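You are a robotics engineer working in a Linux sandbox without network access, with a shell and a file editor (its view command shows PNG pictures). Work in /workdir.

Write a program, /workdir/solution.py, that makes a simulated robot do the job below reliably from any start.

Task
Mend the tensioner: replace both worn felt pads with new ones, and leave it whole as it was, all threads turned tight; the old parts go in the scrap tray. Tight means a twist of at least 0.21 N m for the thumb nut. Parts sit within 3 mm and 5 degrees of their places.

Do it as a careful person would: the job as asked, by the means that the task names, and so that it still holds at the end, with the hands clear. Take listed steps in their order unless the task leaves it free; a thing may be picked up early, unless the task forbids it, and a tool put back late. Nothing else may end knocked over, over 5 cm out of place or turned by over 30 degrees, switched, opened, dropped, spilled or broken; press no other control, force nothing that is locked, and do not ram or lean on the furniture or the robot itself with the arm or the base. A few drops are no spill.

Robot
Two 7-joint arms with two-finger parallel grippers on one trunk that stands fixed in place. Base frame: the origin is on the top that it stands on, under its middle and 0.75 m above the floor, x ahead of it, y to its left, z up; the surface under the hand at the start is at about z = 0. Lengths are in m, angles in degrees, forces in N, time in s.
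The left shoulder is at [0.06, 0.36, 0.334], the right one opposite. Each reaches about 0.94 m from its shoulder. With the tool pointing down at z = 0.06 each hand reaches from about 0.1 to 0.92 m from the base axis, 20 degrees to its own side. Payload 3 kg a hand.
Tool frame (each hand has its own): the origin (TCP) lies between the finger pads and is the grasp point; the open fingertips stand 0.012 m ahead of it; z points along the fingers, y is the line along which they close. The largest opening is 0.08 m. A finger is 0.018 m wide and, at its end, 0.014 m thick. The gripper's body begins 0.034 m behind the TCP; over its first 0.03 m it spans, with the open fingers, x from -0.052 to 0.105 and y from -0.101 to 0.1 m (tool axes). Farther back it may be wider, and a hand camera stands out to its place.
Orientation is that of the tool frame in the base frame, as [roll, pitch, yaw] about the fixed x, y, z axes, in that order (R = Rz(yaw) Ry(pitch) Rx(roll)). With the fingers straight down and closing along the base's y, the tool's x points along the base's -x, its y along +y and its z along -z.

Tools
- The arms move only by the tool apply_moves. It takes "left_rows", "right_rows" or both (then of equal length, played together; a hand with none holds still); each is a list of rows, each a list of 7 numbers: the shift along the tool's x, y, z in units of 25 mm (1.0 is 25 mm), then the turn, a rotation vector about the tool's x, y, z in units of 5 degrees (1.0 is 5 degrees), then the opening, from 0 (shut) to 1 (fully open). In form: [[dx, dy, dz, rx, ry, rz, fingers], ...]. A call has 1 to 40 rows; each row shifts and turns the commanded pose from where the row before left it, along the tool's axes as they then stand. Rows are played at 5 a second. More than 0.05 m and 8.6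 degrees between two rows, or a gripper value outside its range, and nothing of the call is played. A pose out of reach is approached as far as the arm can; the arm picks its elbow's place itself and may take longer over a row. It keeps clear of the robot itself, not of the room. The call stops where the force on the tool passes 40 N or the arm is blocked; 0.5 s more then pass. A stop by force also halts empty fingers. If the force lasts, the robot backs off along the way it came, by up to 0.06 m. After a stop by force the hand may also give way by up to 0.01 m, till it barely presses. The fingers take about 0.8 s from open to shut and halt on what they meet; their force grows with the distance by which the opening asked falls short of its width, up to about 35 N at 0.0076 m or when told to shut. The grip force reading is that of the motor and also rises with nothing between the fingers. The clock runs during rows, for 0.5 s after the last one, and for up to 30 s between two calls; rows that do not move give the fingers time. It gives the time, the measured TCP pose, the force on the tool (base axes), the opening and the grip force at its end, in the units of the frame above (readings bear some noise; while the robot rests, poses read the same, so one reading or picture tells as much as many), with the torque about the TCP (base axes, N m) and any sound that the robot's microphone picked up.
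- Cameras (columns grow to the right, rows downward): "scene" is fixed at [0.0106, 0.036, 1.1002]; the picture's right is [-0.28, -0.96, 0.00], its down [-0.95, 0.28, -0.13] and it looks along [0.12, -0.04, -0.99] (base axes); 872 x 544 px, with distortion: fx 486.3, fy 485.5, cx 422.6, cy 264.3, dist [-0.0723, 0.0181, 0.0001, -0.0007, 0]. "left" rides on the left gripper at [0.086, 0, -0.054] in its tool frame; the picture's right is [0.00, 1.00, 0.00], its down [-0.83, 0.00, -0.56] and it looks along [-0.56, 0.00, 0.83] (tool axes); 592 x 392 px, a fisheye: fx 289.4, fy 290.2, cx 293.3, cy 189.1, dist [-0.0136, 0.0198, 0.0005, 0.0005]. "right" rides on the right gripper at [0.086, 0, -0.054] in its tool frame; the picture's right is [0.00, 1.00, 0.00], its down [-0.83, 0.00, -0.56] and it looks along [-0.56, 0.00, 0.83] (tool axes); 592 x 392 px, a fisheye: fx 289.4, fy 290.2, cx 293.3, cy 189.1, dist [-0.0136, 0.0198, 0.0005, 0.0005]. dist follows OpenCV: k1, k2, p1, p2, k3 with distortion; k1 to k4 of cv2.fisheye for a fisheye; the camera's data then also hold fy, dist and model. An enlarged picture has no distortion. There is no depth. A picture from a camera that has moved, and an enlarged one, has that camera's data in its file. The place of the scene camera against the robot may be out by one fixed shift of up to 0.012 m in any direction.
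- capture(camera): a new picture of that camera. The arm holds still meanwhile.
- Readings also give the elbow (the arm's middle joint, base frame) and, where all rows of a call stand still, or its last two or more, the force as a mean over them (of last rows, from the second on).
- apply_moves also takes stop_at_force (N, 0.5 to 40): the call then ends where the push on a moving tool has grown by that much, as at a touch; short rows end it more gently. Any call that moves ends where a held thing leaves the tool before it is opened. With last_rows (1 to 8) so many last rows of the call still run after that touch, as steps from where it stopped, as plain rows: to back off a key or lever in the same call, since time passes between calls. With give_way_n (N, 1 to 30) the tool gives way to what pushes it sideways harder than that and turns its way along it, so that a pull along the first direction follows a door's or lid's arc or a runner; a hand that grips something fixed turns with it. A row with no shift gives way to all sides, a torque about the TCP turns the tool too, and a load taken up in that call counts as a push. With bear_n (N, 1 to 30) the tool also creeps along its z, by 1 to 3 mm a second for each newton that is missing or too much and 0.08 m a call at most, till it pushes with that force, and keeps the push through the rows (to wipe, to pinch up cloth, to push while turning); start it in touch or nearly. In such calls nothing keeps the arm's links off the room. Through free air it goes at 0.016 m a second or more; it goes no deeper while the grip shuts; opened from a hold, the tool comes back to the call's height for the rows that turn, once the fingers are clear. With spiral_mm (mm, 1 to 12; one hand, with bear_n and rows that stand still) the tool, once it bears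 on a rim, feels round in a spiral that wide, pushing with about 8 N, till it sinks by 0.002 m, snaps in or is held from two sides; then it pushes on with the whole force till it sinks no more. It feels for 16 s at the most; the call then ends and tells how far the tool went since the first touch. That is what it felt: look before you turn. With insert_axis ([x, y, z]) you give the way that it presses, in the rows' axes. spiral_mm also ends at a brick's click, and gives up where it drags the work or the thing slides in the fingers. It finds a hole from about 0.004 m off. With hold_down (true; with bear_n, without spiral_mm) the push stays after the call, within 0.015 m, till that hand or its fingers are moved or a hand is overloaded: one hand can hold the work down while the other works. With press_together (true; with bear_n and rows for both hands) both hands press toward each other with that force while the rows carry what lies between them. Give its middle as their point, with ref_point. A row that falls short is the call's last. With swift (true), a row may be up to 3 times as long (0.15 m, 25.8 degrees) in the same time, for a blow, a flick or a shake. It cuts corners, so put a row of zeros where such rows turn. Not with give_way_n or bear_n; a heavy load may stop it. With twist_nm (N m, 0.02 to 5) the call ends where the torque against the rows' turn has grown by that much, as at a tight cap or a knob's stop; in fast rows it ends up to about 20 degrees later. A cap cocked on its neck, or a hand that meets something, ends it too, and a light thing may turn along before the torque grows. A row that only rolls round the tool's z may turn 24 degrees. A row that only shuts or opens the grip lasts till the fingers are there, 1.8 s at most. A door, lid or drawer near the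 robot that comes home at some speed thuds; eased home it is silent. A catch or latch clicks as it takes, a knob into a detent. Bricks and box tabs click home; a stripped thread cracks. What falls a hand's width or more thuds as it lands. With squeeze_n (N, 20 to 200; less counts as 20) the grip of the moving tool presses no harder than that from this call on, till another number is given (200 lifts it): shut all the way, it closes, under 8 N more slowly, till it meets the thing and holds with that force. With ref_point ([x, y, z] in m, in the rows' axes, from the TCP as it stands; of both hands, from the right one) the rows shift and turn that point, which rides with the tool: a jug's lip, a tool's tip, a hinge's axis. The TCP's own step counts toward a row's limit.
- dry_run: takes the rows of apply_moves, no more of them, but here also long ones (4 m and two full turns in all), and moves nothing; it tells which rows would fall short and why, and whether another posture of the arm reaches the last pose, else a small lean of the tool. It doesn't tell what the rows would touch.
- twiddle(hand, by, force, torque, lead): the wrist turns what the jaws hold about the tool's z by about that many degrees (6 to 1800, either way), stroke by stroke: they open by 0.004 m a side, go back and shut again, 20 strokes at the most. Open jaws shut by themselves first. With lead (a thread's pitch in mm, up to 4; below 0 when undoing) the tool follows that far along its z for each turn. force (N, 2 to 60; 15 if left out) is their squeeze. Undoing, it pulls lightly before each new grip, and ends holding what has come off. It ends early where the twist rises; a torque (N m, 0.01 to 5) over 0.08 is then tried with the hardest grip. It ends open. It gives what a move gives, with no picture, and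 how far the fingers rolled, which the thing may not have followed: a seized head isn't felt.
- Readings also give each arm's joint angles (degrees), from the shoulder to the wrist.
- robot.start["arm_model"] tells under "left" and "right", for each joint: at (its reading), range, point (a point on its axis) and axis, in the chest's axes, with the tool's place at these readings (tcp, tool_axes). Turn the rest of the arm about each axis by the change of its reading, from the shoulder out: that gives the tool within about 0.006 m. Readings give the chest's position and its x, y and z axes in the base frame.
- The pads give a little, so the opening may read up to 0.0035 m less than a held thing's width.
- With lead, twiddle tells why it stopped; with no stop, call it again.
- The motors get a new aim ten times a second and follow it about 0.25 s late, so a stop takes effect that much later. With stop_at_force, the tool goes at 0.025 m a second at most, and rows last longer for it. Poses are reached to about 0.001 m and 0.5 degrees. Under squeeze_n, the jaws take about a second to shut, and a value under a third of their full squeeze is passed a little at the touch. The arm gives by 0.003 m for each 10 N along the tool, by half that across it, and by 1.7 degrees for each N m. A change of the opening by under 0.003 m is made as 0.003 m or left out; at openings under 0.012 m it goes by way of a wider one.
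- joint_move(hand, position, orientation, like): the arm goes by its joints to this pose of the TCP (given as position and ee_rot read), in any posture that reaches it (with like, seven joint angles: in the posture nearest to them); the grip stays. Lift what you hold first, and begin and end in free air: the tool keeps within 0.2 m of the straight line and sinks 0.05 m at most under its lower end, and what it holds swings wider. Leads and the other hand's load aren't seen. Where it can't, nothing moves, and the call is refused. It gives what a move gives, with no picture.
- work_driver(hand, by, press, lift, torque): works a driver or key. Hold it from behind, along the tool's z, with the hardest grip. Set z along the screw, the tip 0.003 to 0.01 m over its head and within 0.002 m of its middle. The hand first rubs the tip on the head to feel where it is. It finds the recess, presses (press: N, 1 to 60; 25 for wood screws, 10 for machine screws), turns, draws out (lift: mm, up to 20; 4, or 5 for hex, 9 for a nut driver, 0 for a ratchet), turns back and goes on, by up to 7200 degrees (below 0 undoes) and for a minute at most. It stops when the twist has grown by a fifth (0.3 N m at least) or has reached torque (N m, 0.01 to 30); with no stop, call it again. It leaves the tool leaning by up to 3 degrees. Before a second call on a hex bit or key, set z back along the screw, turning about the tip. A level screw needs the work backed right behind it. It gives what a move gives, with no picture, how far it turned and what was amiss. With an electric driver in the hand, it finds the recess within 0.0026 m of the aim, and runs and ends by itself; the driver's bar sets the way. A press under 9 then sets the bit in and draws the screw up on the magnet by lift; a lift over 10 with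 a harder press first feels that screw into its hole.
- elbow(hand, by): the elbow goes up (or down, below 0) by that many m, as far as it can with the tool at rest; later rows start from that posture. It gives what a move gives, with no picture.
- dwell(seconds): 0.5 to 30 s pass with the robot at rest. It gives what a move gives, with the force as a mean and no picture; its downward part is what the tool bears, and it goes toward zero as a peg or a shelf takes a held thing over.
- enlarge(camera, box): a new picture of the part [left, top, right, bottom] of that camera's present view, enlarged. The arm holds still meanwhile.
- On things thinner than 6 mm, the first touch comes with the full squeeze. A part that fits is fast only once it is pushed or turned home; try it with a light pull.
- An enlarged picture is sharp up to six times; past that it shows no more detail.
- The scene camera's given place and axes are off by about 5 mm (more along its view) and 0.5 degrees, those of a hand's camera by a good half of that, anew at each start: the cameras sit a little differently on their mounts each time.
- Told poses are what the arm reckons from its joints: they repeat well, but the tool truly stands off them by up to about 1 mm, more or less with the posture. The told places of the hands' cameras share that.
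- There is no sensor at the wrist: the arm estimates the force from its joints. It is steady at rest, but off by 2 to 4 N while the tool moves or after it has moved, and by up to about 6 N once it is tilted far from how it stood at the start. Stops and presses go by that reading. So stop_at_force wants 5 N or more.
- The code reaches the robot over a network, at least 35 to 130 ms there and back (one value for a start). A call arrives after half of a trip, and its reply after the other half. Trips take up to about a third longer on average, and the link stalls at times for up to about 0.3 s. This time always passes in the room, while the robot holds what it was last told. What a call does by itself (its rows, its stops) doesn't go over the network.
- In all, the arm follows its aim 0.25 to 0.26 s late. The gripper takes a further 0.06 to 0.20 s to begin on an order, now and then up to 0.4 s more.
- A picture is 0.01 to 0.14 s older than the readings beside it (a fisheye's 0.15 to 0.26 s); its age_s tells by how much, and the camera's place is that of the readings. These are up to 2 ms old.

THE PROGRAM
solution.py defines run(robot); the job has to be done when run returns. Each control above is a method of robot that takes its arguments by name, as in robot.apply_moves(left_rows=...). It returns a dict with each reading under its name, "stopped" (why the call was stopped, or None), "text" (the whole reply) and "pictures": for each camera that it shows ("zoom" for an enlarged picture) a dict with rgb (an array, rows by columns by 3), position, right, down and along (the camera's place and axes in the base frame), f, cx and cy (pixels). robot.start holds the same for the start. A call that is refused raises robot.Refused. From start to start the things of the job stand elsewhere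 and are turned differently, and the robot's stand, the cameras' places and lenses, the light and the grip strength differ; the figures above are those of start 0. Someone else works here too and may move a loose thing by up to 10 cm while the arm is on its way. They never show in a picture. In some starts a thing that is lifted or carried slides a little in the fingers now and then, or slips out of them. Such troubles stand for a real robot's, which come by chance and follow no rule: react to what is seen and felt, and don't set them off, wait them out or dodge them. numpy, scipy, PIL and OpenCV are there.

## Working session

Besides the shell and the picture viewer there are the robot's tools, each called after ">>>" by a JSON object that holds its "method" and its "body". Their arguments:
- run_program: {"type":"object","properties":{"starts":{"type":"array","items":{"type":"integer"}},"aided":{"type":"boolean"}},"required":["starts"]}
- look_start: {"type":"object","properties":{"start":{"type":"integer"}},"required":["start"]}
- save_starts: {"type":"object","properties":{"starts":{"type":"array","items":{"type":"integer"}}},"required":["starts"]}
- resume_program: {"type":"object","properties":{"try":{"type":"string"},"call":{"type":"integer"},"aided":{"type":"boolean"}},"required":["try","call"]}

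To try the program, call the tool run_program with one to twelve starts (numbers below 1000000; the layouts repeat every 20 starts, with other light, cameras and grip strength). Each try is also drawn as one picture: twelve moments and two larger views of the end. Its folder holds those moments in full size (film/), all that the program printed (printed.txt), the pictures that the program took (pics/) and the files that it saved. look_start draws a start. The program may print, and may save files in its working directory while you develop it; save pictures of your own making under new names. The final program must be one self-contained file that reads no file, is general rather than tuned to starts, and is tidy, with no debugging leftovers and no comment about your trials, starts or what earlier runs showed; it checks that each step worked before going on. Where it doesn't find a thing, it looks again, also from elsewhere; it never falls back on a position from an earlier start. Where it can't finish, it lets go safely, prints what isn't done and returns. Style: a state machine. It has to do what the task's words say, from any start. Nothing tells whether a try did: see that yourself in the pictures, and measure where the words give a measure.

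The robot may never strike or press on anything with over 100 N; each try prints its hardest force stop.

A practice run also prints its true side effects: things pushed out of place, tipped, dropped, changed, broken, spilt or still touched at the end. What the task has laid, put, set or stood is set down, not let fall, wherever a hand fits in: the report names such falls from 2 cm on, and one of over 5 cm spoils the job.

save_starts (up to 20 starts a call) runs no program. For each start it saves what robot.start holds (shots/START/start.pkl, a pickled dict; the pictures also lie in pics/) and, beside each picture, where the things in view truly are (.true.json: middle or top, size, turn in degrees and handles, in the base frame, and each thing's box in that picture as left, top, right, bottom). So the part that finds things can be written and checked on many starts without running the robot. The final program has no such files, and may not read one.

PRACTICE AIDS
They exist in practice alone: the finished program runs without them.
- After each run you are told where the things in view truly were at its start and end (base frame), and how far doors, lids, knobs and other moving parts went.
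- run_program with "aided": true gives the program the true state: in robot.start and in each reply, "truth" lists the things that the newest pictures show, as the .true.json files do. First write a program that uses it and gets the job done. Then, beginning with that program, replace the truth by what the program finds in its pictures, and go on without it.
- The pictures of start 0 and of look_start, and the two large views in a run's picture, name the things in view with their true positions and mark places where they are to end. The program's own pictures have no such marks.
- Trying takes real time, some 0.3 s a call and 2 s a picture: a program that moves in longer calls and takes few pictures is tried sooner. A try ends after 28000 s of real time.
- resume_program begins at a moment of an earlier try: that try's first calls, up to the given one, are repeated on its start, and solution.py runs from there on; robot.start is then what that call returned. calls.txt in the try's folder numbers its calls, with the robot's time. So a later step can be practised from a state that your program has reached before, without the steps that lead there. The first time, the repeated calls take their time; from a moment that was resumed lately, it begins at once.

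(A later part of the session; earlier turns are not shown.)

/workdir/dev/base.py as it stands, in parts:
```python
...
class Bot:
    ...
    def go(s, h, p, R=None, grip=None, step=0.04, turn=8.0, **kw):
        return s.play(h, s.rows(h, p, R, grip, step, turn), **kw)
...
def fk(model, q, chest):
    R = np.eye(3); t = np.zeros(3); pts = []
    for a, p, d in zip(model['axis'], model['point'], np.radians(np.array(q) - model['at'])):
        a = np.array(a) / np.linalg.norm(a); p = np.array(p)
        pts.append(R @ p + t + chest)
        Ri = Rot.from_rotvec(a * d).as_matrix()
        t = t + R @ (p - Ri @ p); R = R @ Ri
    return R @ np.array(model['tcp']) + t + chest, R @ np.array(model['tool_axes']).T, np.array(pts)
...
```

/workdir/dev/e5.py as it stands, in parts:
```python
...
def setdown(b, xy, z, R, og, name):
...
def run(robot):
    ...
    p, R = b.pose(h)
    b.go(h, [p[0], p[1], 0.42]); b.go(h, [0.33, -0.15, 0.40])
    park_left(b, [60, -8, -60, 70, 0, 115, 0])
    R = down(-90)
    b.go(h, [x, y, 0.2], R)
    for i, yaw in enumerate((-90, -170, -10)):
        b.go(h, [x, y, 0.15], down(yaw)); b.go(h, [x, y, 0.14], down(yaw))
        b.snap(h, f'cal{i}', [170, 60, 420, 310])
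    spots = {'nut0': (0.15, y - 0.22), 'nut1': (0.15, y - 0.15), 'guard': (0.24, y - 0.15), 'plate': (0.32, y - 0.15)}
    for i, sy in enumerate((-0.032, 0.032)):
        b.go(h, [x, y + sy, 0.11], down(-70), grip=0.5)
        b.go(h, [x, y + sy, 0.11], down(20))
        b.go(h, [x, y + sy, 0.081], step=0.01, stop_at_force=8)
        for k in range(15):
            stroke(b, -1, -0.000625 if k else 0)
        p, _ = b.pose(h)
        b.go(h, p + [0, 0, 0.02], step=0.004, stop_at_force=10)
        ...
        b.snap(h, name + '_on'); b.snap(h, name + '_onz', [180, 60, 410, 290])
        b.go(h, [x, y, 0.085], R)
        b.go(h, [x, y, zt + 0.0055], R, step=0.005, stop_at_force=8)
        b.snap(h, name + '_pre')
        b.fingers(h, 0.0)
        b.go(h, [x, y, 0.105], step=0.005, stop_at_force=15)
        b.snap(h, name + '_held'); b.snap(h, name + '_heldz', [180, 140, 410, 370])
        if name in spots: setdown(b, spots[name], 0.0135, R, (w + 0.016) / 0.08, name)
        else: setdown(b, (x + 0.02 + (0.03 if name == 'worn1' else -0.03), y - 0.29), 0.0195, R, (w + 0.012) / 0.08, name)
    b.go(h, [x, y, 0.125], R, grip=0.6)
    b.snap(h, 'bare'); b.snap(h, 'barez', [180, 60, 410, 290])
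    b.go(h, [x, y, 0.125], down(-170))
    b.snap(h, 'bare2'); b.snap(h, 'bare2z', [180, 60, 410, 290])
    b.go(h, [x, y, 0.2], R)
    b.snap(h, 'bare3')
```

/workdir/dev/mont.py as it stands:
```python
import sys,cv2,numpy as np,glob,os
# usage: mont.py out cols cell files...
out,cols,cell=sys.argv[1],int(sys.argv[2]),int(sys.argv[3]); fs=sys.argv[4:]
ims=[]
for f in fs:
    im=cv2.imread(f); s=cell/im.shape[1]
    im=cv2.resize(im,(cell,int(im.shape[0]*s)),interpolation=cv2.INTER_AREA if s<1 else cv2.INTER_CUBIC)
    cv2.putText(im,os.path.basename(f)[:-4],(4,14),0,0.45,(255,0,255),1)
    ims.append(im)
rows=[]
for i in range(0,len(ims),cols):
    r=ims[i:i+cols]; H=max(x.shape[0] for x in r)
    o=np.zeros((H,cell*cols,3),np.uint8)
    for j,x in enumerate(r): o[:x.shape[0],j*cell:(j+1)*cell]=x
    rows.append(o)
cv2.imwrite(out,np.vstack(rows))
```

```bash
cd /workdir; d=$(ls -d runs/* | tail -1); sed -e 's/ stop None//' -e 's/, /,/g' $d/printed.txt | cut -c1-210 | awk 'NR>12 && NR<44'; grep -n -B1 -A1 "stop [^N]" $d/printed.txt | sed -e 's/, /,/g' | cut -c1-260 | head -30
```

```text
 r t 24.8 [0.2867,-0.0201,0.1396] [-179.9,0.1,-10.0] err [-0.3 -0.1 -0.4] [ 0.1  0.1 -0. ] F [-0.3,-2.0,0.3] M [0.25,-0.09,0.12] op 0.08 0.0 q [37.2,-1.6,19.3,154.8,1.4,26.7,-114.8]
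 r t 27.1 [0.2867,-0.0521,0.1104] [-179.9,0.2,-70.2] err [-0.3 -0.1  0.4] [ 0.2 -0.  -0.2] F [1.1,-1.5,1.5] M [0.11,0.24,0.15] op 0.0399 0.1 q [34.7,0.4,18.9,159.6,-0.2,19.8,-56.1]
 r t 30.1 [0.2865,-0.0519,0.1094] [179.9,-0.2,20.1] err [-0.5  0.1 -0.6] [-0.  -0.2  0.1] F [-0.5,-1.4,2.4] M [0.12,-0.06,0.16] op 0.0399 0.1 q [33.2,0.6,20.3,159.5,-1.2,19.8,-145.4]
 r t 31.9 [0.2866,-0.0525,0.0811] [179.9,-0.2,19.9] err [-0.4 -0.5  0.1] [-0.  -0.2 -0.1] F [0.1,0.2,1.1] M [-0.03,-0.07,0.19] op 0.0399 0.1 q [33.5,6.8,18.0,158.9,-9.1,14.7,-139.6]
 r t 37.0 [0.2866,-0.0521,0.082] [179.9,-0.1,20.4] err [-0.4 -0.1  1. ] [-0.1 -0.1  0.4] F [-1.4,-2.2,4.4] M [0.09,-0.08,0.06] op 0.0286 44.1 q [30.9,6.8,20.6,158.8,-9.6,15.0,-139.8]
 r t 42.4 [0.2871,-0.052,0.0824] [180.0,0.2,20.4] err [0.1 0.  0.8] [-0.1  0.2  0.4] F [-1.2,-3.9,4.5] M [0.12,-0.23,-0.03] op 0.0286 43.6 q [34.1,6.6,17.7,158.7,-7.2,15.3,-141.7]
 r t 47.9 [0.287,-0.0521,0.0827] [-180.0,0.0,20.3] err [ 0.  -0.1  0.4] [0.  0.  0.3] F [-1.7,-2.3,4.6] M [0.07,-0.12,0.02] op 0.0286 44.1 q [33.0,6.5,18.7,158.8,-8.1,15.1,-140.9]
 r t 53.5 [0.2874,-0.052,0.0834] [-179.8,0.1,20.3] err [0.4 0.  0.5] [0.2 0.2 0.3] F [0.8,-2.6,2.8] M [0.03,-0.34,0.03] op 0.0286 43.2 q [31.6,6.5,20.1,158.8,-7.8,15.2,-141.3]
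 r t 59.3 [0.2869,-0.0521,0.084] [179.9,0.1,20.2] err [-0.1 -0.1  0.5] [-0.1  0.1  0.2] F [-2.7,-2.4,3.8] M [0.07,-0.18,0.02] op 0.0283 44.2 q [31.3,6.4,20.4,158.8,-8.3,15.5,-140.7]
 r t 64.5 [0.2874,-0.0519,0.0844] [-180.0,0.0,20.4] err [0.4 0.1 0.3] [0.  0.  0.4] F [2.6,-3.3,0.1] M [0.15,-0.03,0.01] op 0.0283 43.5 q [30.6,6.3,21.0,158.8,-8.5,15.4,-140.7]
 r t 70.5 [0.2869,-0.0523,0.0847] [-179.9,0.0,20.0] err [-0.1 -0.3 -0.1] [0.1 0.  0. ] F [-1.2,-2.3,1.8] M [0.18,-0.16,0.03] op 0.0283 44.0 q [30.1,6.2,21.5,158.9,-8.2,15.5,-140.6]
 r t 76.3 [0.2868,-0.0521,0.0856] [-179.9,0.1,20.2] err [-0.2 -0.1  0.2] [0.1 0.1 0.2] F [-1.8,-3.1,4.7] M [0.3,-0.13,-0.03] op 0.0283 43.7 q [30.0,6.0,21.7,158.9,-7.7,15.7,-141.2]
 r t 82.1 [0.2868,-0.0521,0.086] [-179.9,0.1,20.2] err [-0.2 -0.1 -0. ] [0.1 0.1 0.2] F [-0.3,-1.2,0.2] M [0.08,-0.16,0.05] op 0.0286 44.3 q [29.7,5.9,22.1,158.9,-7.6,15.8,-141.2]
 r t 87.7 [0.2869,-0.0519,0.0867] [180.0,-0.1,20.1] err [-0.1  0.1  0.1] [ 0.  -0.1  0.1] F [-0.9,-1.4,1.8] M [0.19,0.01,0.1] op 0.0283 44.3 q [30.0,5.7,21.8,159.0,-8.0,15.8,-140.8]
 r t 93.2 [0.287,-0.0519,0.0872] [-179.9,0.1,20.0] err [ 0.   0.1 -0.1] [ 0.1  0.1 -0. ] F [-0.7,-1.6,1.4] M [0.16,-0.26,-0.02] op 0.0283 44.0 q [29.7,5.6,22.1,158.9,-7.1,16.0,-141.4]
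 r t 98.6 [0.2872,-0.0519,0.088] [179.9,0.1,20.0] err [0.2 0.1 0.1] [-0.1  0.1  0. ] F [-0.9,-1.0,1.4] M [0.15,-0.02,0.08] op 0.0283 44.1 q [24.8,5.7,26.7,158.8,-9.2,16.3,-139.9]
 r t 104.0 [0.2869,-0.0517,0.0879] [179.8,-0.1,20.3] err [-0.1  0.3 -0.6] [-0.2 -0.2  0.3] F [-1.0,-0.5,2.8] M [0.07,-0.1,0.2] op 0.0283 44.3 q [27.4,5.6,24.2,158.9,-9.1,16.2,-140.1]
 r t 109.4 [0.2866,-0.0518,0.0891] [179.9,0.0,20.0] err [-0.4  0.2 -0. ] [-0.1 -0.   0. ] F [-1.3,-1.4,1.6] M [0.18,-0.24,0.11] op 0.0283 43.7 q [29.8,5.2,22.2,159.0,-7.3,16.4,-141.1]
 r t 114.6 [0.2867,-0.0516,0.0895] [179.9,0.1,20.0] err [-0.3  0.4 -0.3] [-0.1  0.1  0. ] F [-1.0,-2.1,1.9] M [0.35,-0.16,0.15] op 0.0283 44.4 q [24.9,5.4,26.7,158.8,-8.8,16.7,-140.1]
 r t 116.3 [0.2868,-0.0523,0.1094] [179.8,0.0,19.8] err [-0.2 -0.3 -0.4] [-0.2 -0.1 -0.2] F [-0.7,-1.8,0.7] M [0.2,-0.09,0.04] op 0.0283 44.0 q [24.5,0.7,28.8,159.4,-1.4,20.1,-145.2]
 r t 119.7 [0.2866,-0.052,0.1248] [179.9,0.0,-89.9] err [-0.4  0.  -0.2] [-0.   0.1  0.1] F [-0.8,-0.9,0.1] M [0.19,-0.11,0.03] op 0.0283 43.7 q [23.6,-2.9,30.9,159.5,4.0,23.0,-39.3]
 r t 122.2 [0.2157,-0.1498,0.1246] [179.9,0.0,-89.8] err [65.7 90.2 -0.4] [-0.   0.1  0.2] F [-0.5,-1.1,0.0] M [0.05,0.0,0.07] op 0.0283 44.4 q [-2.1,-66.3,83.8,173.7,81.1,67.2,-85.5]
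t: 122.2
left_position: [0.5223,0.3994,0.6752]
left_ee_rot: [-172.9,-0.9,179.6]
left_contact_force: [-0.4,-0.6,1.2]
left_moment: [-0.02,-0.07,-0.02]
left_opening: 0.08
left_finger_force: 0.0
left_joint angles: [56.2,-7.2,-57.3,70.1,1.1,114.9,-0.8]
left_elbow: [0.12,0.3951,0.653]
```

```bash
cd /workdir; python3 - <<'EOF'
import sys; sys.path.insert(0,'dev')
from base import *
s=pickle.load(open('shots/0/start.pkl','rb'))
np.set_printoptions(precision=4,suppress=True)
m=s['arm_model']['right']; ch=np.array(s['chest position'])
for j4 in (174,172,170,168,165,160,60,50,40,35,30,27):
    p,R,pts=fk(m,[0,0,0,j4,0,90,0],ch)
    d=np.linalg.norm(pts[4]-pts[0])
    w=R.T@(pts[4]-p)
    print(j4, round(d,4), 'r at z', [(z,round(0.088+np.sqrt(max(0,d*d-(0.334-z+w[2])**2)),3)) for z in (0.0135,0.02,0.04,0.06,0.09,0.125,0.2,0.3)])
print(w)
EOF
cd runs/008_start1;  python3 ../../dev/mont.py ../../pics/a.png 4 480 cal0.png cal1.png cal2.png nut0_held.png
```

```text
174 0.2126 r at z [(0.0135, np.float64(0.268)), (0.02, np.float64(0.272)), (0.04, np.float64(0.282)), (0.06, np.float64(0.29)), (0.09, np.float64(0.297)), (0.125, np.float64(0.301)), (0.2, np.float64(0.288)), (0.3, np.float64(0.211))]
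172 0.224 r at z [(0.0135, np.float64(0.281)), (0.02, np.float64(0.285)), (0.04, np.float64(0.294)), (0.06, np.float64(0.302)), (0.09, np.float64(0.309)), (0.125, np.float64(0.312)), (0.2, np.float64(0.3)), (0.3, np.float64(0.23))]
170 0.2354 r at z [(0.0135, np.float64(0.294)), (0.02, np.float64(0.298)), (0.04, np.float64(0.307)), (0.06, np.float64(0.314)), (0.09, np.float64(0.32)), (0.125, np.float64(0.323)), (0.2, np.float64(0.312)), (0.3, np.float64(0.248))]
168 0.2467 r at z [(0.0135, np.float64(0.307)), (0.02, np.float64(0.31)), (0.04, np.float64(0.319)), (0.06, np.float64(0.325)), (0.09, np.float64(0.332)), (0.125, np.float64(0.335)), (0.2, np.float64(0.324)), (0.3, np.float64(0.264))]
165 0.2637 r at z [(0.0135, np.float64(0.326)), (0.02, np.float64(0.329)), (0.04, np.float64(0.337)), (0.06, np.float64(0.343)), (0.09, np.float64(0.349)), (0.125, np.float64(0.352)), (0.2, np.float64(0.341)), (0.3, np.float64(0.287))]
160 0.2919 r at z [(0.0135, np.float64(0.357)), (0.02, np.float64(0.36)), (0.04, np.float64(0.367)), (0.06, np.float64(0.372)), (0.09, np.float64(0.378)), (0.125, np.float64(0.38)), (0.2, np.float64(0.371)), (0.3, np.float64(0.323))]
60 0.6895 r at z [(0.0135, np.float64(0.768)), (0.02, np.float64(0.769)), (0.04, np.float64(0.772)), (0.06, np.float64(0.774)), (0.09, np.float64(0.777)), (0.125, np.float64(0.778)), (0.2, np.float64(0.774)), (0.3, np.float64(0.755))]
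50 0.7047 r at z [(0.0135, np.float64(0.784)), (0.02, np.float64(0.785)), (0.04, np.float64(0.787)), (0.06, np.float64(0.79)), (0.09, np.float64(0.792)), (0.125, np.float64(0.793)), (0.2, np.float64(0.789)), (0.3, np.float64(0.771))]
40 0.7146 r at z [(0.0135, np.float64(0.794)), (0.02, np.float64(0.795)), (0.04, np.float64(0.797)), (0.06, np.float64(0.799)), (0.09, np.float64(0.802)), (0.125, np.float64(0.803)), (0.2, np.float64(0.799)), (0.3, np.float64(0.781))]
35 0.7175 r at z [(0.0135, np.float64(0.796)), (0.02, np.float64(0.797)), (0.04, np.float64(0.8)), (0.06, np.float64(0.802)), (0.09, np.float64(0.805)), (0.125, np.float64(0.805)), (0.2, np.float64(0.802)), (0.3, np.float64(0.784))]
30 0.719 r at z [(0.0135, np.float64(0.798)), (0.02, np.float64(0.799)), (0.04, np.float64(0.802)), (0.06, np.float64(0.804)), (0.09, np.float64(0.806)), (0.125, np.float64(0.807)), (0.2, np.float64(0.803)), (0.3, np.float64(0.786))]
27 0.7193 r at z [(0.0135, np.float64(0.798)), (0.02, np.float64(0.799)), (0.04, np.float64(0.802)), (0.06, np.float64(0.804)), (0.09, np.float64(0.806)), (0.125, np.float64(0.807)), (0.2, np.float64(0.804)), (0.3, np.float64(0.786))]
[ 0.0881  0.     -0.207 ]
```

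View /workdir/pics/a.png

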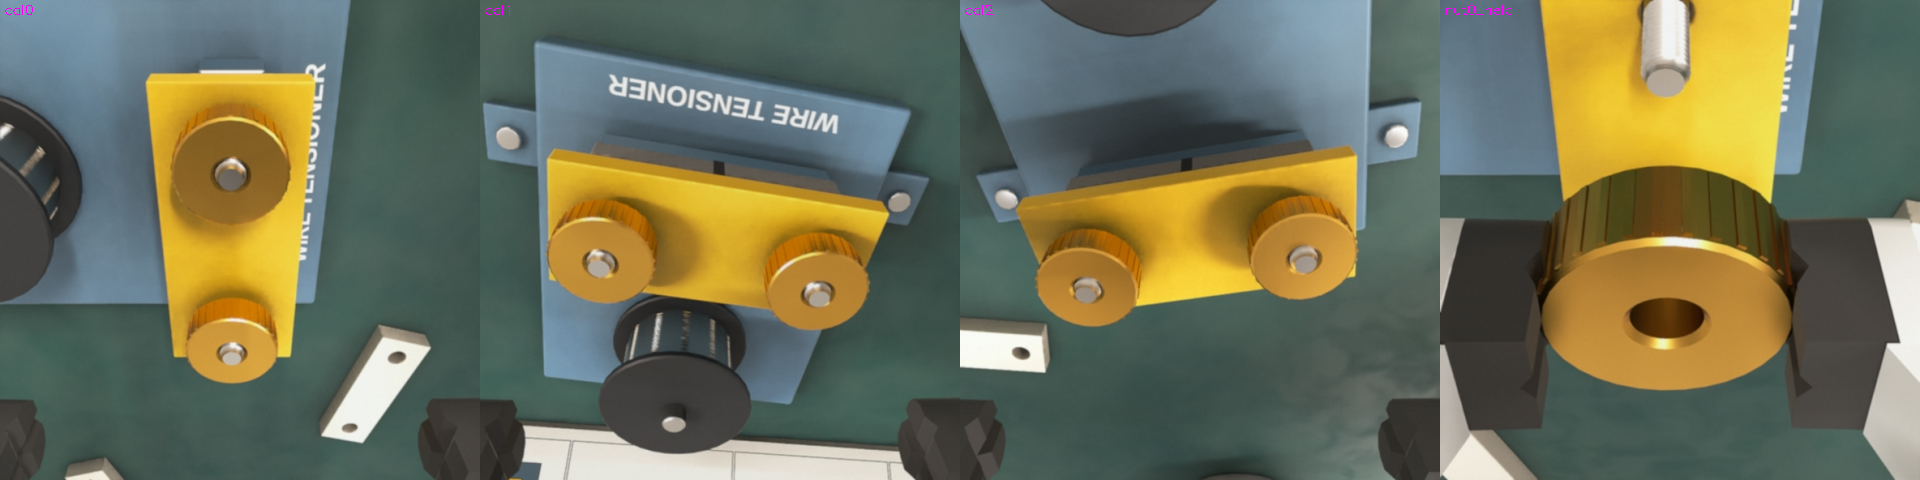

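```bash
cd /workdir; python3 - <<'EOF'
s=open('dev/e5.py').read()
s=s.replace("{'nut0': (0.15, y - 0.22), 'nut1': (0.15, y - 0.15), 'guard': (0.24, y - 0.15), 'plate': (0.32, y - 0.15)}","{'nut0': (0.33, y - 0.16), 'nut1': (0.38, y - 0.17), 'guard': (0.29, y + 0.2), 'plate': (0.27, y + 0.33)}")
s=s.replace("""        else: setdown(b, (x + 0.02 + (0.03 if name == 'worn1' else -0.03), y - 0.29), 0.0195, R, (w + 0.012) / 0.08, name)
""","""        else:
            Rl = Rot.from_euler('y', 10, degrees=True).as_matrix() @ R
            b.go(h, [0.33, -0.2, 0.10], Rl)
            setdown(b, (0.332, y - 0.27), 0.0215 if name == 'worn1' else 0.0315, Rl, (w + 0.008) / 0.08, name)
""")
open('dev/e5.py','w').write(s)
EOF
cat dev/base.py dev/e5.py > solution.py
```

```text
(no output)
```

>>> {"method": "run_program", "body": {"starts": [1], "aided": true}}

```text
start 1: the program ran to its end; ended at 307 s after 161 calls; force stops 8, the hardest at 42 N; side effects: none; picture: runs/009_start1/film.png
truly, at the start (base frame, m): felt pad middle [0.374, 0.242, 0.005], turned 108.0 degrees; felt pad middle [0.207, 0.12, 0.005], turned -106.0 degrees; pressure plate middle [0.287, -0.02, 0.052], turned -90.0 degrees; wire guard middle [0.287, -0.02, 0.06], turned -90.0 degrees; thumb nut middle [0.287, 0.012, 0.072], turned -90.0 degrees; thumb nut middle [0.287, -0.052, 0.072], turned -90.0 degrees; worn felt pad middle [0.287, -0.02, 0.033], turned -90.0 degrees; worn felt pad middle [0.287, -0.02, 0.043], turned -90.0 degrees; scrap tray top [0.307, -0.31, 0.004], turned -90.0 degrees; leaflet middle [0.566, 0.032, 0.133], turned -87.0 degrees; stock carton middle [0.647, -0.54, 0.05], turned -87.0 degrees; scrap tray middle [0.307, -0.31, 0.014], turned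 -90.0 degrees
truly, at the end (base frame, m): felt pad middle [0.374, 0.242, 0.005], turned 108.0 degrees; felt pad middle [0.207, 0.12, 0.005], turned -106.0 degrees; pressure plate middle [0.27, 0.311, 0.004], turned -90.0 degrees; wire guard middle [0.29, 0.18, 0.004], turned -90.0 degrees; thumb nut middle [0.38, -0.19, 0.008], turned -15.0 degrees; thumb nut middle [0.328, -0.18, 0.008], turned -16.0 degrees; worn felt pad middle [0.287, -0.021, 0.033], turned -90.0 degrees; worn felt pad middle [0.287, -0.021, 0.043], turned -90.0 degrees; leaflet middle [0.566, 0.032, 0.133], turned -87.0 degrees; scrap tray middle [0.307, -0.31, 0.014], turned -90.0 degrees
ool changed by as much as was asked; the commanded pose now lies on the row's line, as far along as the tool got"]
 r t 296.3 [0.287, -0.0208, 0.0442] [179.6, 0.6, -89.8] err [0. 0. 0.] [0. 0. 0.] F [-1.8, -1.0, 0.9] M [0.23, -0.23, 0.12] op 0.0216 44.1 q [-68.1, -26.5, 135.1, 148.1, 58.9, 22.3, -76.7] stop stopped in row 3 (right hand): the force on the tool changed by as much as was asked; the commanded pose now lies on the row's line, as far along as the tool got
 r t 297.3 [0.287, -0.0208, 0.0442] [179.6, 0.6, -89.8] err [0. 0. 0.] [0. 0. 0.] F [-1.8, -1.6, 0.8] M [0.21, -0.18, 0.12] op 0.0357 0.0 q [-68.1, -26.5, 135.1, 148.1, 58.9, 22.3, -76.8] stop None
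   TEXT: ['head pan, tilt: [-14.6, 67.1]', 'stops so far: 7, the hardest at 42 N', 'stopped in row 2 (right hand): the force on the tool passed its limit at 40 N (the readings are from after the stop); the commanded pose is now the measured one']
 r t 298.2 [0.2887, -0.0307, 0.0445] [178.8, 0.4, -89.7] err [0. 0. 0.] [0. 0. 0.] F [-0.7, -2.2, 0.0] M [0.25, -0.04, 0.1] op 0.0357 0.1 q [-68.6, -25.8, 134.6, 149.1, 58.8, 22.7, -78.0] stop stopped in row 2 (right hand): the force on the tool passed its limit at 40 N (the readings are from after the stop); the commanded pose is now the measured one
   TEXT: ['head pan, tilt: [-14.6, 67.1]', 'stops so far: 8, the hardest at 42 N', 'stopped in row 2 (right hand): the force on the tool passed its limit at 40 N (the readings are from after the stop); the commanded pose is now the measured one']
 r t 299.1 [0.2891, -0.0323, 0.0471] [178.8, 0.4, -89.2] err [0. 0. 0.] [0. 0. 0.] F [-1.1, -1.8, 0.2] M [0.17, -0.11, 0.03] op 0.0357 0.2 q [-68.1, -25.2, 133.8, 149.5, 58.0, 22.7, -78.1] stop stopped in row 2 (right hand): the force on the tool passed its limit at 40 N (the readings are from after the stop); the commanded pose is now the measured one
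 r t 300.4 [0.2866, -0.0209, 0.1247] [179.9, 0.1, -90.4] err [-0.4 -0.9 -0.3] [ 0.1  0.1 -0.4] F [-1.5, -1.8, 0.1] M [0.25, -0.11, -0.11] op 0.0477 0.0 q [-37.1, -12.3, 98.4, 153.8, 27.8, 27.1, -53.2] stop None
 r t 303.4 [0.2861, -0.02, 0.1246] [179.9, 0.3, -170.3] err [-0.9 -0.  -0.4] [ 0.1 -0.3 -0.3] F [-1.0, -0.7, 1.7] M [0.12, -0.19, 0.13] op 0.0477 0.1 q [-32.3, -29.1, 96.9, 151.1, 52.6, 37.2, 9.9] stop None
 r t 306.4 [0.286, -0.0209, 0.1998] [-179.9, 0.3, -90.1] err [-1.  -0.9 -0.2] [ 0.3 -0.1 -0.1] F [-2.0, -1.9, 1.1] M [0.22, -0.27, -0.09] op 0.0477 0.1 q [-5.1, -23.9, 64.5, 152.0, 32.3, 43.2, -57.1] stop None
```

```bash
cd /workdir; d=$(ls -d runs/* | tail -1); sed -e 's/ stop None//' -e 's/, /,/g' $d/printed.txt | awk '$3>225 || /TEXT/' | sed -e 's/\] \[[-0-9.,]*\] err/] err/' -e 's/ M \[[^]]*\]//' | cut -c1-170 | head -90
```

```text
joint_move l t 10.9 [0.5226,0.3993,0.6751] err [22.6 -0.7 75.1] [-7.   1.1 -0.3] F [-0.2,0.4,0.9] op 0.08 0.0 q [54.8,-6.6,-56.5,69.9,1.6,115.1,-1.2]
   TEXT: ['head pan,tilt: [-14.6,67.1]']
   TEXT: ['head pan,tilt: [-14.6,67.1]',"stopped in row 5 (right hand): the force on the tool changed by as much as was asked; the commanded pose now lies on the row's li
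 r t 225.1 [0.2867,0.0114,0.1249] err [-0.3 -0.6 -0.1] [0.1 0.  0.3] F [-1.9,-1.1,-0.2] op 0.0283 43.4 q [18.2,5.8,39.0,149.9,-8.3,25.7,-25.7]
 r t 227.1 [0.38,-0.1904,0.1241] err [ 0.  -0.4 -0.9] [0.1 0.  0.4] F [-1.3,-0.7,0.7] op 0.0283 43.6 q [4.9,-5.6,24.5,163.1,6.4,22.1,-67.0]
 r t 228.3 [0.3798,-0.1899,0.0244] err [-0.2  0.1 -0.1] [ 0.2 -0.1 -0.1] F [0.3,-1.1,0.8] op 0.0283 43.9 q [14.4,18.0,6.5,158.6,-29.0,3.9,-40.4]
   TEXT: ['head pan,tilt: [-14.6,67.1]',"stopped in row 5 (right hand): the force on the tool changed by as much as was asked; the commanded pose now lies on the row's li
 r t 229.9 [0.3797,-0.1902,0.0179] err [0. 0. 0.] [0. 0. 0.] F [-1.4,-1.4,1.9] op 0.0283 44.3 q [16.2,19.5,4.6,158.0,-29.8,2.9,-39.6] stop stopped in row 5 (right hand): 
 r t 230.9 [0.3797,-0.1902,0.0179] err [0. 0. 0.] [0. 0. 0.] F [-0.7,-1.2,1.4] op 0.0443 0.0 q [16.1,19.5,4.7,158.0,-29.8,2.9,-39.6]
 r t 231.7 [0.3802,-0.1898,0.0466] err [0.2 0.2 0.1] [ 0.1 -0.  -0.1] F [-1.3,-1.5,2.6] op 0.0443 0.0 q [7.4,13.1,14.5,160.1,-24.1,7.8,-44.4]
 r t 233.0 [0.3795,-0.1695,0.1251] err [-0.5  0.5  0.1] [ 0.1 -0.  -0.1] F [-0.4,-1.8,2.4] op 0.0443 0.1 q [0.1,-4.6,32.2,161.4,6.7,22.6,-63.9]
 r t 234.9 [0.2857,-0.0195,0.1252] err [-1.3  0.5  0.2] [ 0.  -0.1  0.4] F [0.1,-2.9,2.2] op 0.0605 0.1 q [10.9,1.3,45.1,154.9,-2.3,24.2,-32.3]
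 r t 235.9 [0.2868,-0.0192,0.0855] err [-0.2  0.8  0.5] [ 0.  -0.1  0.4] F [0.0,-1.3,1.3] op 0.0605 0.2 q [14.1,11.3,37.7,153.5,-21.9,18.7,-18.3]
 r t 237.3 [0.2869,-0.0201,0.0696] err [-0.1 -0.1  0.1] [0.1 0.  0.3] F [-1.1,-0.5,1.0] op 0.0605 0.1 q [17.4,14.5,33.0,152.7,-27.9,16.8,-14.0]
 r t 239.1 [0.287,-0.0202,0.0695] err [ 0.  -0.2  0. ] [0.1 0.  0.3] F [-1.2,-0.4,1.2] op 0.043 43.9 q [17.4,14.6,33.0,152.7,-27.9,16.8,-13.9]
 r t 241.3 [0.2868,-0.0203,0.1046] err [-0.2 -0.3 -0.4] [0.1 0.  0.3] F [-0.8,-1.9,-0.1] op 0.043 44.1 q [10.5,6.7,43.2,154.5,-12.7,21.0,-25.0]
 r t 243.2 [0.2889,0.1797,0.1245] err [-1.1 -0.3 -0.5] [-0.   0.   0.3] F [-0.7,-2.8,1.0] op 0.043 43.7 q [31.6,29.2,35.9,118.5,-26.3,40.2,-5.7]
 r t 244.4 [0.2893,0.1798,0.0216] err [-0.7 -0.2  0.1] [0.2 0.  0.3] F [-1.8,-1.4,2.4] op 0.043 43.4 q [38.5,41.6,26.8,115.3,-35.4,31.1,0.1]
   TEXT: ['head pan,tilt: [-14.6,67.1]',"stopped in row 6 (right hand): the force on the tool changed by as much as was asked; the commanded pose now lies on the row's li
 r t 246.1 [0.2893,0.1795,0.0137] err [0. 0. 0.] [0. 0. 0.] F [-2.4,-1.7,2.6] op 0.043 43.6 q [39.0,42.6,26.2,114.8,-35.8,30.6,0.4] stop stopped in row 6 (right hand): th
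 r t 247.3 [0.2894,0.1795,0.0136] err [ 0.1  0.  -0.1] [0. 0. 0.] F [-2.1,-1.9,2.4] op 0.0601 0.1 q [39.0,42.6,26.2,114.8,-35.8,30.6,0.4]
 r t 248.1 [0.2896,0.1797,0.0437] err [-0.4 -0.3  0.2] [ 0.  -0.  -0.1] F [-1.0,-2.4,-0.2] op 0.0601 0.1 q [37.2,38.8,28.6,116.3,-33.4,33.1,-0.7]
 r t 249.5 [0.2896,0.2004,0.1254] err [-0.4  0.4  0.4] [-0.1  0.  -0.1] F [-1.4,-1.7,1.1] op 0.0601 0.0 q [34.4,31.6,34.6,114.0,-26.3,42.3,-4.9]
 r t 251.5 [0.2866,-0.02,0.1249] err [-0.4  0.  -0.1] [ 0.1 -0.  -0.1] F [-2.6,-1.9,1.0] op 0.0521 0.0 q [11.4,1.4,44.4,154.9,-2.3,24.0,-32.0]
 r t 252.5 [0.2859,-0.0195,0.0851] err [-1.1  0.5  0.1] [-0.2 -0.1 -0.1] F [-1.8,-1.7,0.6] op 0.0521 0.0 q [14.7,11.3,37.2,153.4,-22.0,19.0,-17.5]
 r t 254.1 [0.286,-0.0196,0.062] err [-1.   0.4  0.5] [-0.1  0.  -0.1] F [-2.1,-1.5,0.5] op 0.0521 0.2 q [19.5,16.0,30.6,152.1,-30.4,16.2,-11.4]
 r t 255.8 [0.2862,-0.0198,0.0623] err [-0.8  0.2  0.8] [-0.1  0.  -0.1] F [-2.0,-1.4,1.5] op 0.0353 44.3 q [19.3,15.9,30.7,152.1,-30.2,16.3,-11.6]
 r t 258.2 [0.286,-0.0197,0.1053] err [-1.   0.3  0.3] [-0.1  0.  -0.1] F [-2.6,-1.6,-0.4] op 0.0353 44.5 q [11.1,6.5,42.8,154.5,-12.5,21.3,-24.5]
 r t 261.0 [0.27,0.3105,0.1236] err [ 0.   0.5 -1.4] [-0.1 -0.1 -0.1] F [-1.1,0.2,0.1] op 0.0353 43.9 q [47.0,46.3,31.9,88.5,-28.6,53.5,-1.6]
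 r t 262.1 [0.2702,0.3109,0.0216] err [0.2 0.9 0.1] [-0.  -0.1 -0.1] F [-2.0,-2.0,-0.6] op 0.0353 44.3 q [49.4,57.3,28.6,85.1,-34.0,46.4,0.8]
   TEXT: ['head pan,tilt: [-14.6,67.1]',"stopped in row 7 (right hand): the force on the tool changed by as much as was asked; the commanded pose now lies on the row's li
 r t 264.1 [0.27,0.3108,0.0143] err [0. 0. 0.] [0. 0. 0.] F [-0.9,-2.4,-1.1] op 0.0353 44.2 q [49.7,58.1,28.3,84.7,-34.1,46.0,0.8] stop stopped in row 7 (right hand): the
 r t 265.2 [0.27,0.3108,0.0143] err [0. 0. 0.] [0. 0. 0.] F [-1.0,-2.3,0.8] op 0.0523 0.0 q [49.7,58.1,28.3,84.7,-34.0,46.1,0.8]
 r t 266.0 [0.2694,0.3097,0.0433] err [-0.6 -0.3 -0.2] [-0.1  0.  -0.1] F [-1.3,-2.2,1.8] op 0.0523 0.1 q [48.7,54.6,29.4,86.6,-32.9,47.7,0.5]
 r t 267.3 [0.2694,0.3296,0.1251] err [-0.6 -0.4  0.1] [-0.2  0.  -0.1] F [-0.2,-2.2,0.0] op 0.0523 0.1 q [48.8,49.7,32.2,82.5,-29.2,56.5,-1.7]
 r t 270.0 [0.2873,-0.0207,0.125] err [ 0.3 -0.7  0. ] [ 0.   0.  -0.1] F [-1.7,-1.4,2.3] op 0.0443 0.1 q [10.3,1.5,45.4,154.8,-2.5,24.2,-31.9]
 r t 271.2 [0.2866,-0.0198,0.0853] err [-0.4  0.2  0.3] [-0.2  0.  -0.1] F [-0.5,-2.0,2.5] op 0.0443 0.1 q [13.7,11.3,38.1,153.4,-22.2,19.0,-17.6]
 r t 273.1 [0.2871,-0.0203,0.0531] err [ 0.1 -0.3 -0.4] [-0.1  0.  -0.1] F [-0.8,-1.4,1.6] op 0.0443 0.1 q [20.6,17.8,28.6,151.4,-33.8,15.4,-9.1]
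 r t 274.6 [0.2869,-0.0203,0.0534] err [-0.1 -0.3 -0.1] [-0.1 -0.   0.2] F [-1.6,-1.0,2.0] op 0.0204 43.8 q [20.6,17.8,28.7,151.5,-33.8,15.4,-9.3]
   TEXT: ['head pan,tilt: [-14.6,67.1]',"stopped in row 2 (right hand): the force on the tool changed by as much as was asked; the commanded pose now lies on the row's li
 r t 275.7 [0.2869,-0.0203,0.0535] err [0. 0. 0.] [0. 0. 0.] F [-1.2,-1.1,2.0] op 0.0204 43.7 q [20.5,17.7,28.8,151.5,-33.7,15.4,-9.4] stop stopped in row 2 (right hand):
   TEXT: ['head pan,tilt: [-14.6,67.1]','stops so far: 1,the hardest at 40 N','stopped in row 2 (right hand): the force on the tool passed its limit at 40 N (the readings
 r t 276.8 [0.287,-0.0205,0.0536] err [0. 0. 0.] [0. 0. 0.] F [-0.8,-0.2,2.0] op 0.0204 44.2 q [20.2,17.7,28.9,151.6,-33.5,15.1,-9.7] stop stopped in row 2 (right hand): 
   TEXT: ['head pan,tilt: [-14.6,67.1]','stops so far: 2,the hardest at 41 N','stopped in row 2 (right hand): the force on the tool passed its limit at 41 N (the readings
 r t 277.7 [0.2869,-0.0209,0.0537] err [0. 0. 0.] [0. 0. 0.] F [-1.2,-0.1,2.4] op 0.0204 44.1 q [20.0,17.7,28.9,151.9,-33.6,14.5,-9.9] stop stopped in row 2 (right hand):
   TEXT: ['head pan,tilt: [-14.6,67.1]','stops so far: 3,the hardest at 41 N','stopped in row 2 (right hand): the force on the tool passed its limit at 40 N (the readings
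 r t 278.6 [0.2868,-0.0213,0.0538] err [0. 0. 0.] [0. 0. 0.] F [-0.8,0.1,1.7] op 0.0204 44.0 q [19.8,17.7,28.8,152.2,-33.7,13.6,-10.1] stop stopped in row 2 (right hand):
   TEXT: ['head pan,tilt: [-14.6,67.1]','stops so far: 3,the hardest at 41 N',"stopped in row 3 (right hand): the force on the tool changed by as much as was asked; the c
 r t 279.8 [0.2869,-0.0214,0.0538] err [0. 0. 0.] [0. 0. 0.] F [-0.8,-0.1,1.5] op 0.0204 43.4 q [19.8,17.7,28.8,152.2,-33.7,13.6,-10.1] stop stopped in row 3 (right hand)
 r t 280.8 [0.2868,-0.0214,0.0537] err [-0.1  0.  -0.1] [0. 0. 0.] F [-1.0,-0.5,1.3] op 0.0363 0.1 q [19.8,17.7,28.8,152.2,-33.7,13.6,-10.1]
 r t 282.9 [0.3321,-0.2904,0.0515] err [ 0.1 -0.4 -0. ] [-0.2 -0.1  0.2] F [-1.6,-1.5,-0.2] op 0.0363 0.1 q [-36.8,6.5,45.5,169.4,-11.8,16.3,-69.5]
 r t 284.2 [0.3323,-0.27,0.1248] err [ 0.3  0.  -0.2] [-0.1 -0.1  0.2] F [0.3,-2.5,0.5] op 0.0363 0.1 q [-27.5,-20.7,53.1,168.6,33.2,38.8,-96.6]
 r t 286.4 [0.2864,-0.0196,0.1248] err [-0.6  0.4 -0.2] [-0.4 -0.1 -0.2] F [-1.4,-2.7,1.3] op 0.0443 0.0 q [-35.9,-16.0,98.3,152.9,33.4,29.2,-57.1]
 r t 287.5 [0.2875,-0.0198,0.0853] err [0.5 0.2 0.3] [-0.2 -0.1 -0.2] F [-1.4,-0.9,0.7] op 0.0443 0.0 q [-56.2,-19.9,120.9,151.3,44.0,24.7,-64.8]
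 r t 289.9 [0.2874,-0.02,0.0434] err [ 0.4 -0.  -0.1] [-0.1 -0.1 -0.1] F [-1.3,-1.8,0.5] op 0.0443 0.0 q [-67.7,-27.0,135.0,147.9,57.5,22.2,-74.8]
 r t 291.2 [0.2869,-0.02,0.0435] err [-0.1 -0.   0. ] [-0.2 -0.   0.1] F [-1.6,-1.9,1.1] op 0.0218 43.8 q [-67.6,-26.9,134.9,148.0,57.3,22.3,-74.9]
   TEXT: ['head pan,tilt: [-14.6,67.1]','stops so far: 3,the hardest at 41 N',"stopped in row 3 (right hand): the force on the tool changed by as much as was asked; the c
 r t 292.3 [0.2869,-0.02,0.0436] err [0. 0. 0.] [0. 0. 0.] F [-1.4,-1.9,1.1] op 0.0218 43.9 q [-67.6,-26.9,134.8,148.0,57.3,22.4,-74.9] stop stopped in row 3 (right hand)
   TEXT: ['head pan,tilt: [-14.6,67.1]','stops so far: 4,the hardest at 42 N','stopped in row 2 (right hand): the force on the tool passed its limit at 42 N (the readings
 r t 293.4 [0.2869,-0.0204,0.0439] err [0. 0. 0.] [0. 0. 0.] F [-1.8,-1.0,1.0] op 0.0216 44.3 q [-67.8,-26.7,135.0,148.0,57.9,22.4,-75.6] stop stopped in row 2 (right han
   TEXT: ['head pan,tilt: [-14.6,67.1]','stops so far: 5,the hardest at 42 N','stopped in row 2 (right hand): the force on the tool passed its limit at 40 N (the readings
 r t 294.2 [0.2869,-0.0207,0.0442] err [0. 0. 0.] [0. 0. 0.] F [-1.9,-1.1,1.0] op 0.0216 44.1 q [-68.0,-26.6,135.0,148.1,58.3,22.4,-76.1] stop stopped in row 2 (right han
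   TEXT: ['head pan,tilt: [-14.6,67.1]','stops so far: 6,the hardest at 42 N','stopped in row 2 (right hand): the force on the tool passed its limit at 40 N (the readings
 r t 295.2 [0.287,-0.0208,0.0442] err [0. 0. 0.] [0. 0. 0.] F [-1.9,-0.2,0.8] op 0.0216 43.8 q [-68.2,-26.5,135.2,148.1,58.8,22.3,-76.7] stop stopped in row 2 (right hand
   TEXT: ['head pan,tilt: [-14.6,67.1]','stops so far: 6,the hardest at 42 N',"stopped in row 3 (right hand): the force on the tool changed by as much as was asked; the c
 r t 296.3 [0.287,-0.0208,0.0442] err [0. 0. 0.] [0. 0. 0.] F [-1.8,-1.0,0.9] op 0.0216 44.1 q [-68.1,-26.5,135.1,148.1,58.9,22.3,-76.7] stop stopped in row 3 (right hand
 r t 297.3 [0.287,-0.0208,0.0442] err [0. 0. 0.] [0. 0. 0.] F [-1.8,-1.6,0.8] op 0.0357 0.0 q [-68.1,-26.5,135.1,148.1,58.9,22.3,-76.8]
   TEXT: ['head pan,tilt: [-14.6,67.1]','stops so far: 7,the hardest at 42 N','stopped in row 2 (right hand): the force on the tool passed its limit at 40 N (the readings
 r t 298.2 [0.2887,-0.0307,0.0445] err [0. 0. 0.] [0. 0. 0.] F [-0.7,-2.2,0.0] op 0.0357 0.1 q [-68.6,-25.8,134.6,149.1,58.8,22.7,-78.0] stop stopped in row 2 (right hand
   TEXT: ['head pan,tilt: [-14.6,67.1]','stops so far: 8,the hardest at 42 N','stopped in row 2 (right hand): the force on the tool passed its limit at 40 N (the readings
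 r t 299.1 [0.2891,-0.0323,0.0471] err [0. 0. 0.] [0. 0. 0.] F [-1.1,-1.8,0.2] op 0.0357 0.2 q [-68.1,-25.2,133.8,149.5,58.0,22.7,-78.1] stop stopped in row 2 (right hand
 r t 300.4 [0.2866,-0.0209,0.1247] err [-0.4 -0.9 -0.3] [ 0.1  0.1 -0.4] F [-1.5,-1.8,0.1] op 0.0477 0.0 q [-37.1,-12.3,98.4,153.8,27.8,27.1,-53.2]
 r t 303.4 [0.2861,-0.02,0.1246] err [-0.9 -0.  -0.4] [ 0.1 -0.3 -0.3] F [-1.0,-0.7,1.7] op 0.0477 0.1 q [-32.3,-29.1,96.9,151.1,52.6,37.2,9.9]
 r t 306.4 [0.286,-0.0209,0.1998] err [-1.  -0.9 -0.2] [ 0.3 -0.1 -0.1] F [-2.0,-1.9,1.1] op 0.0477 0.1 q [-5.1,-23.9,64.5,152.0,32.3,43.2,-57.1]
```

```bash
cd /workdir/runs/009_start1;  python3 ../../dev/mont.py ../../pics/a.png 4 480 guard_onz.png guard_heldz.png plate_onz.png plate_heldz.png worn1_onz.png worn1_heldz.png worn0_heldz.png bare2z.png nut0_parkedz.png guard_parkedz.png plate_parkedz.png worn1_pre.png
```

```text
(no output)
```

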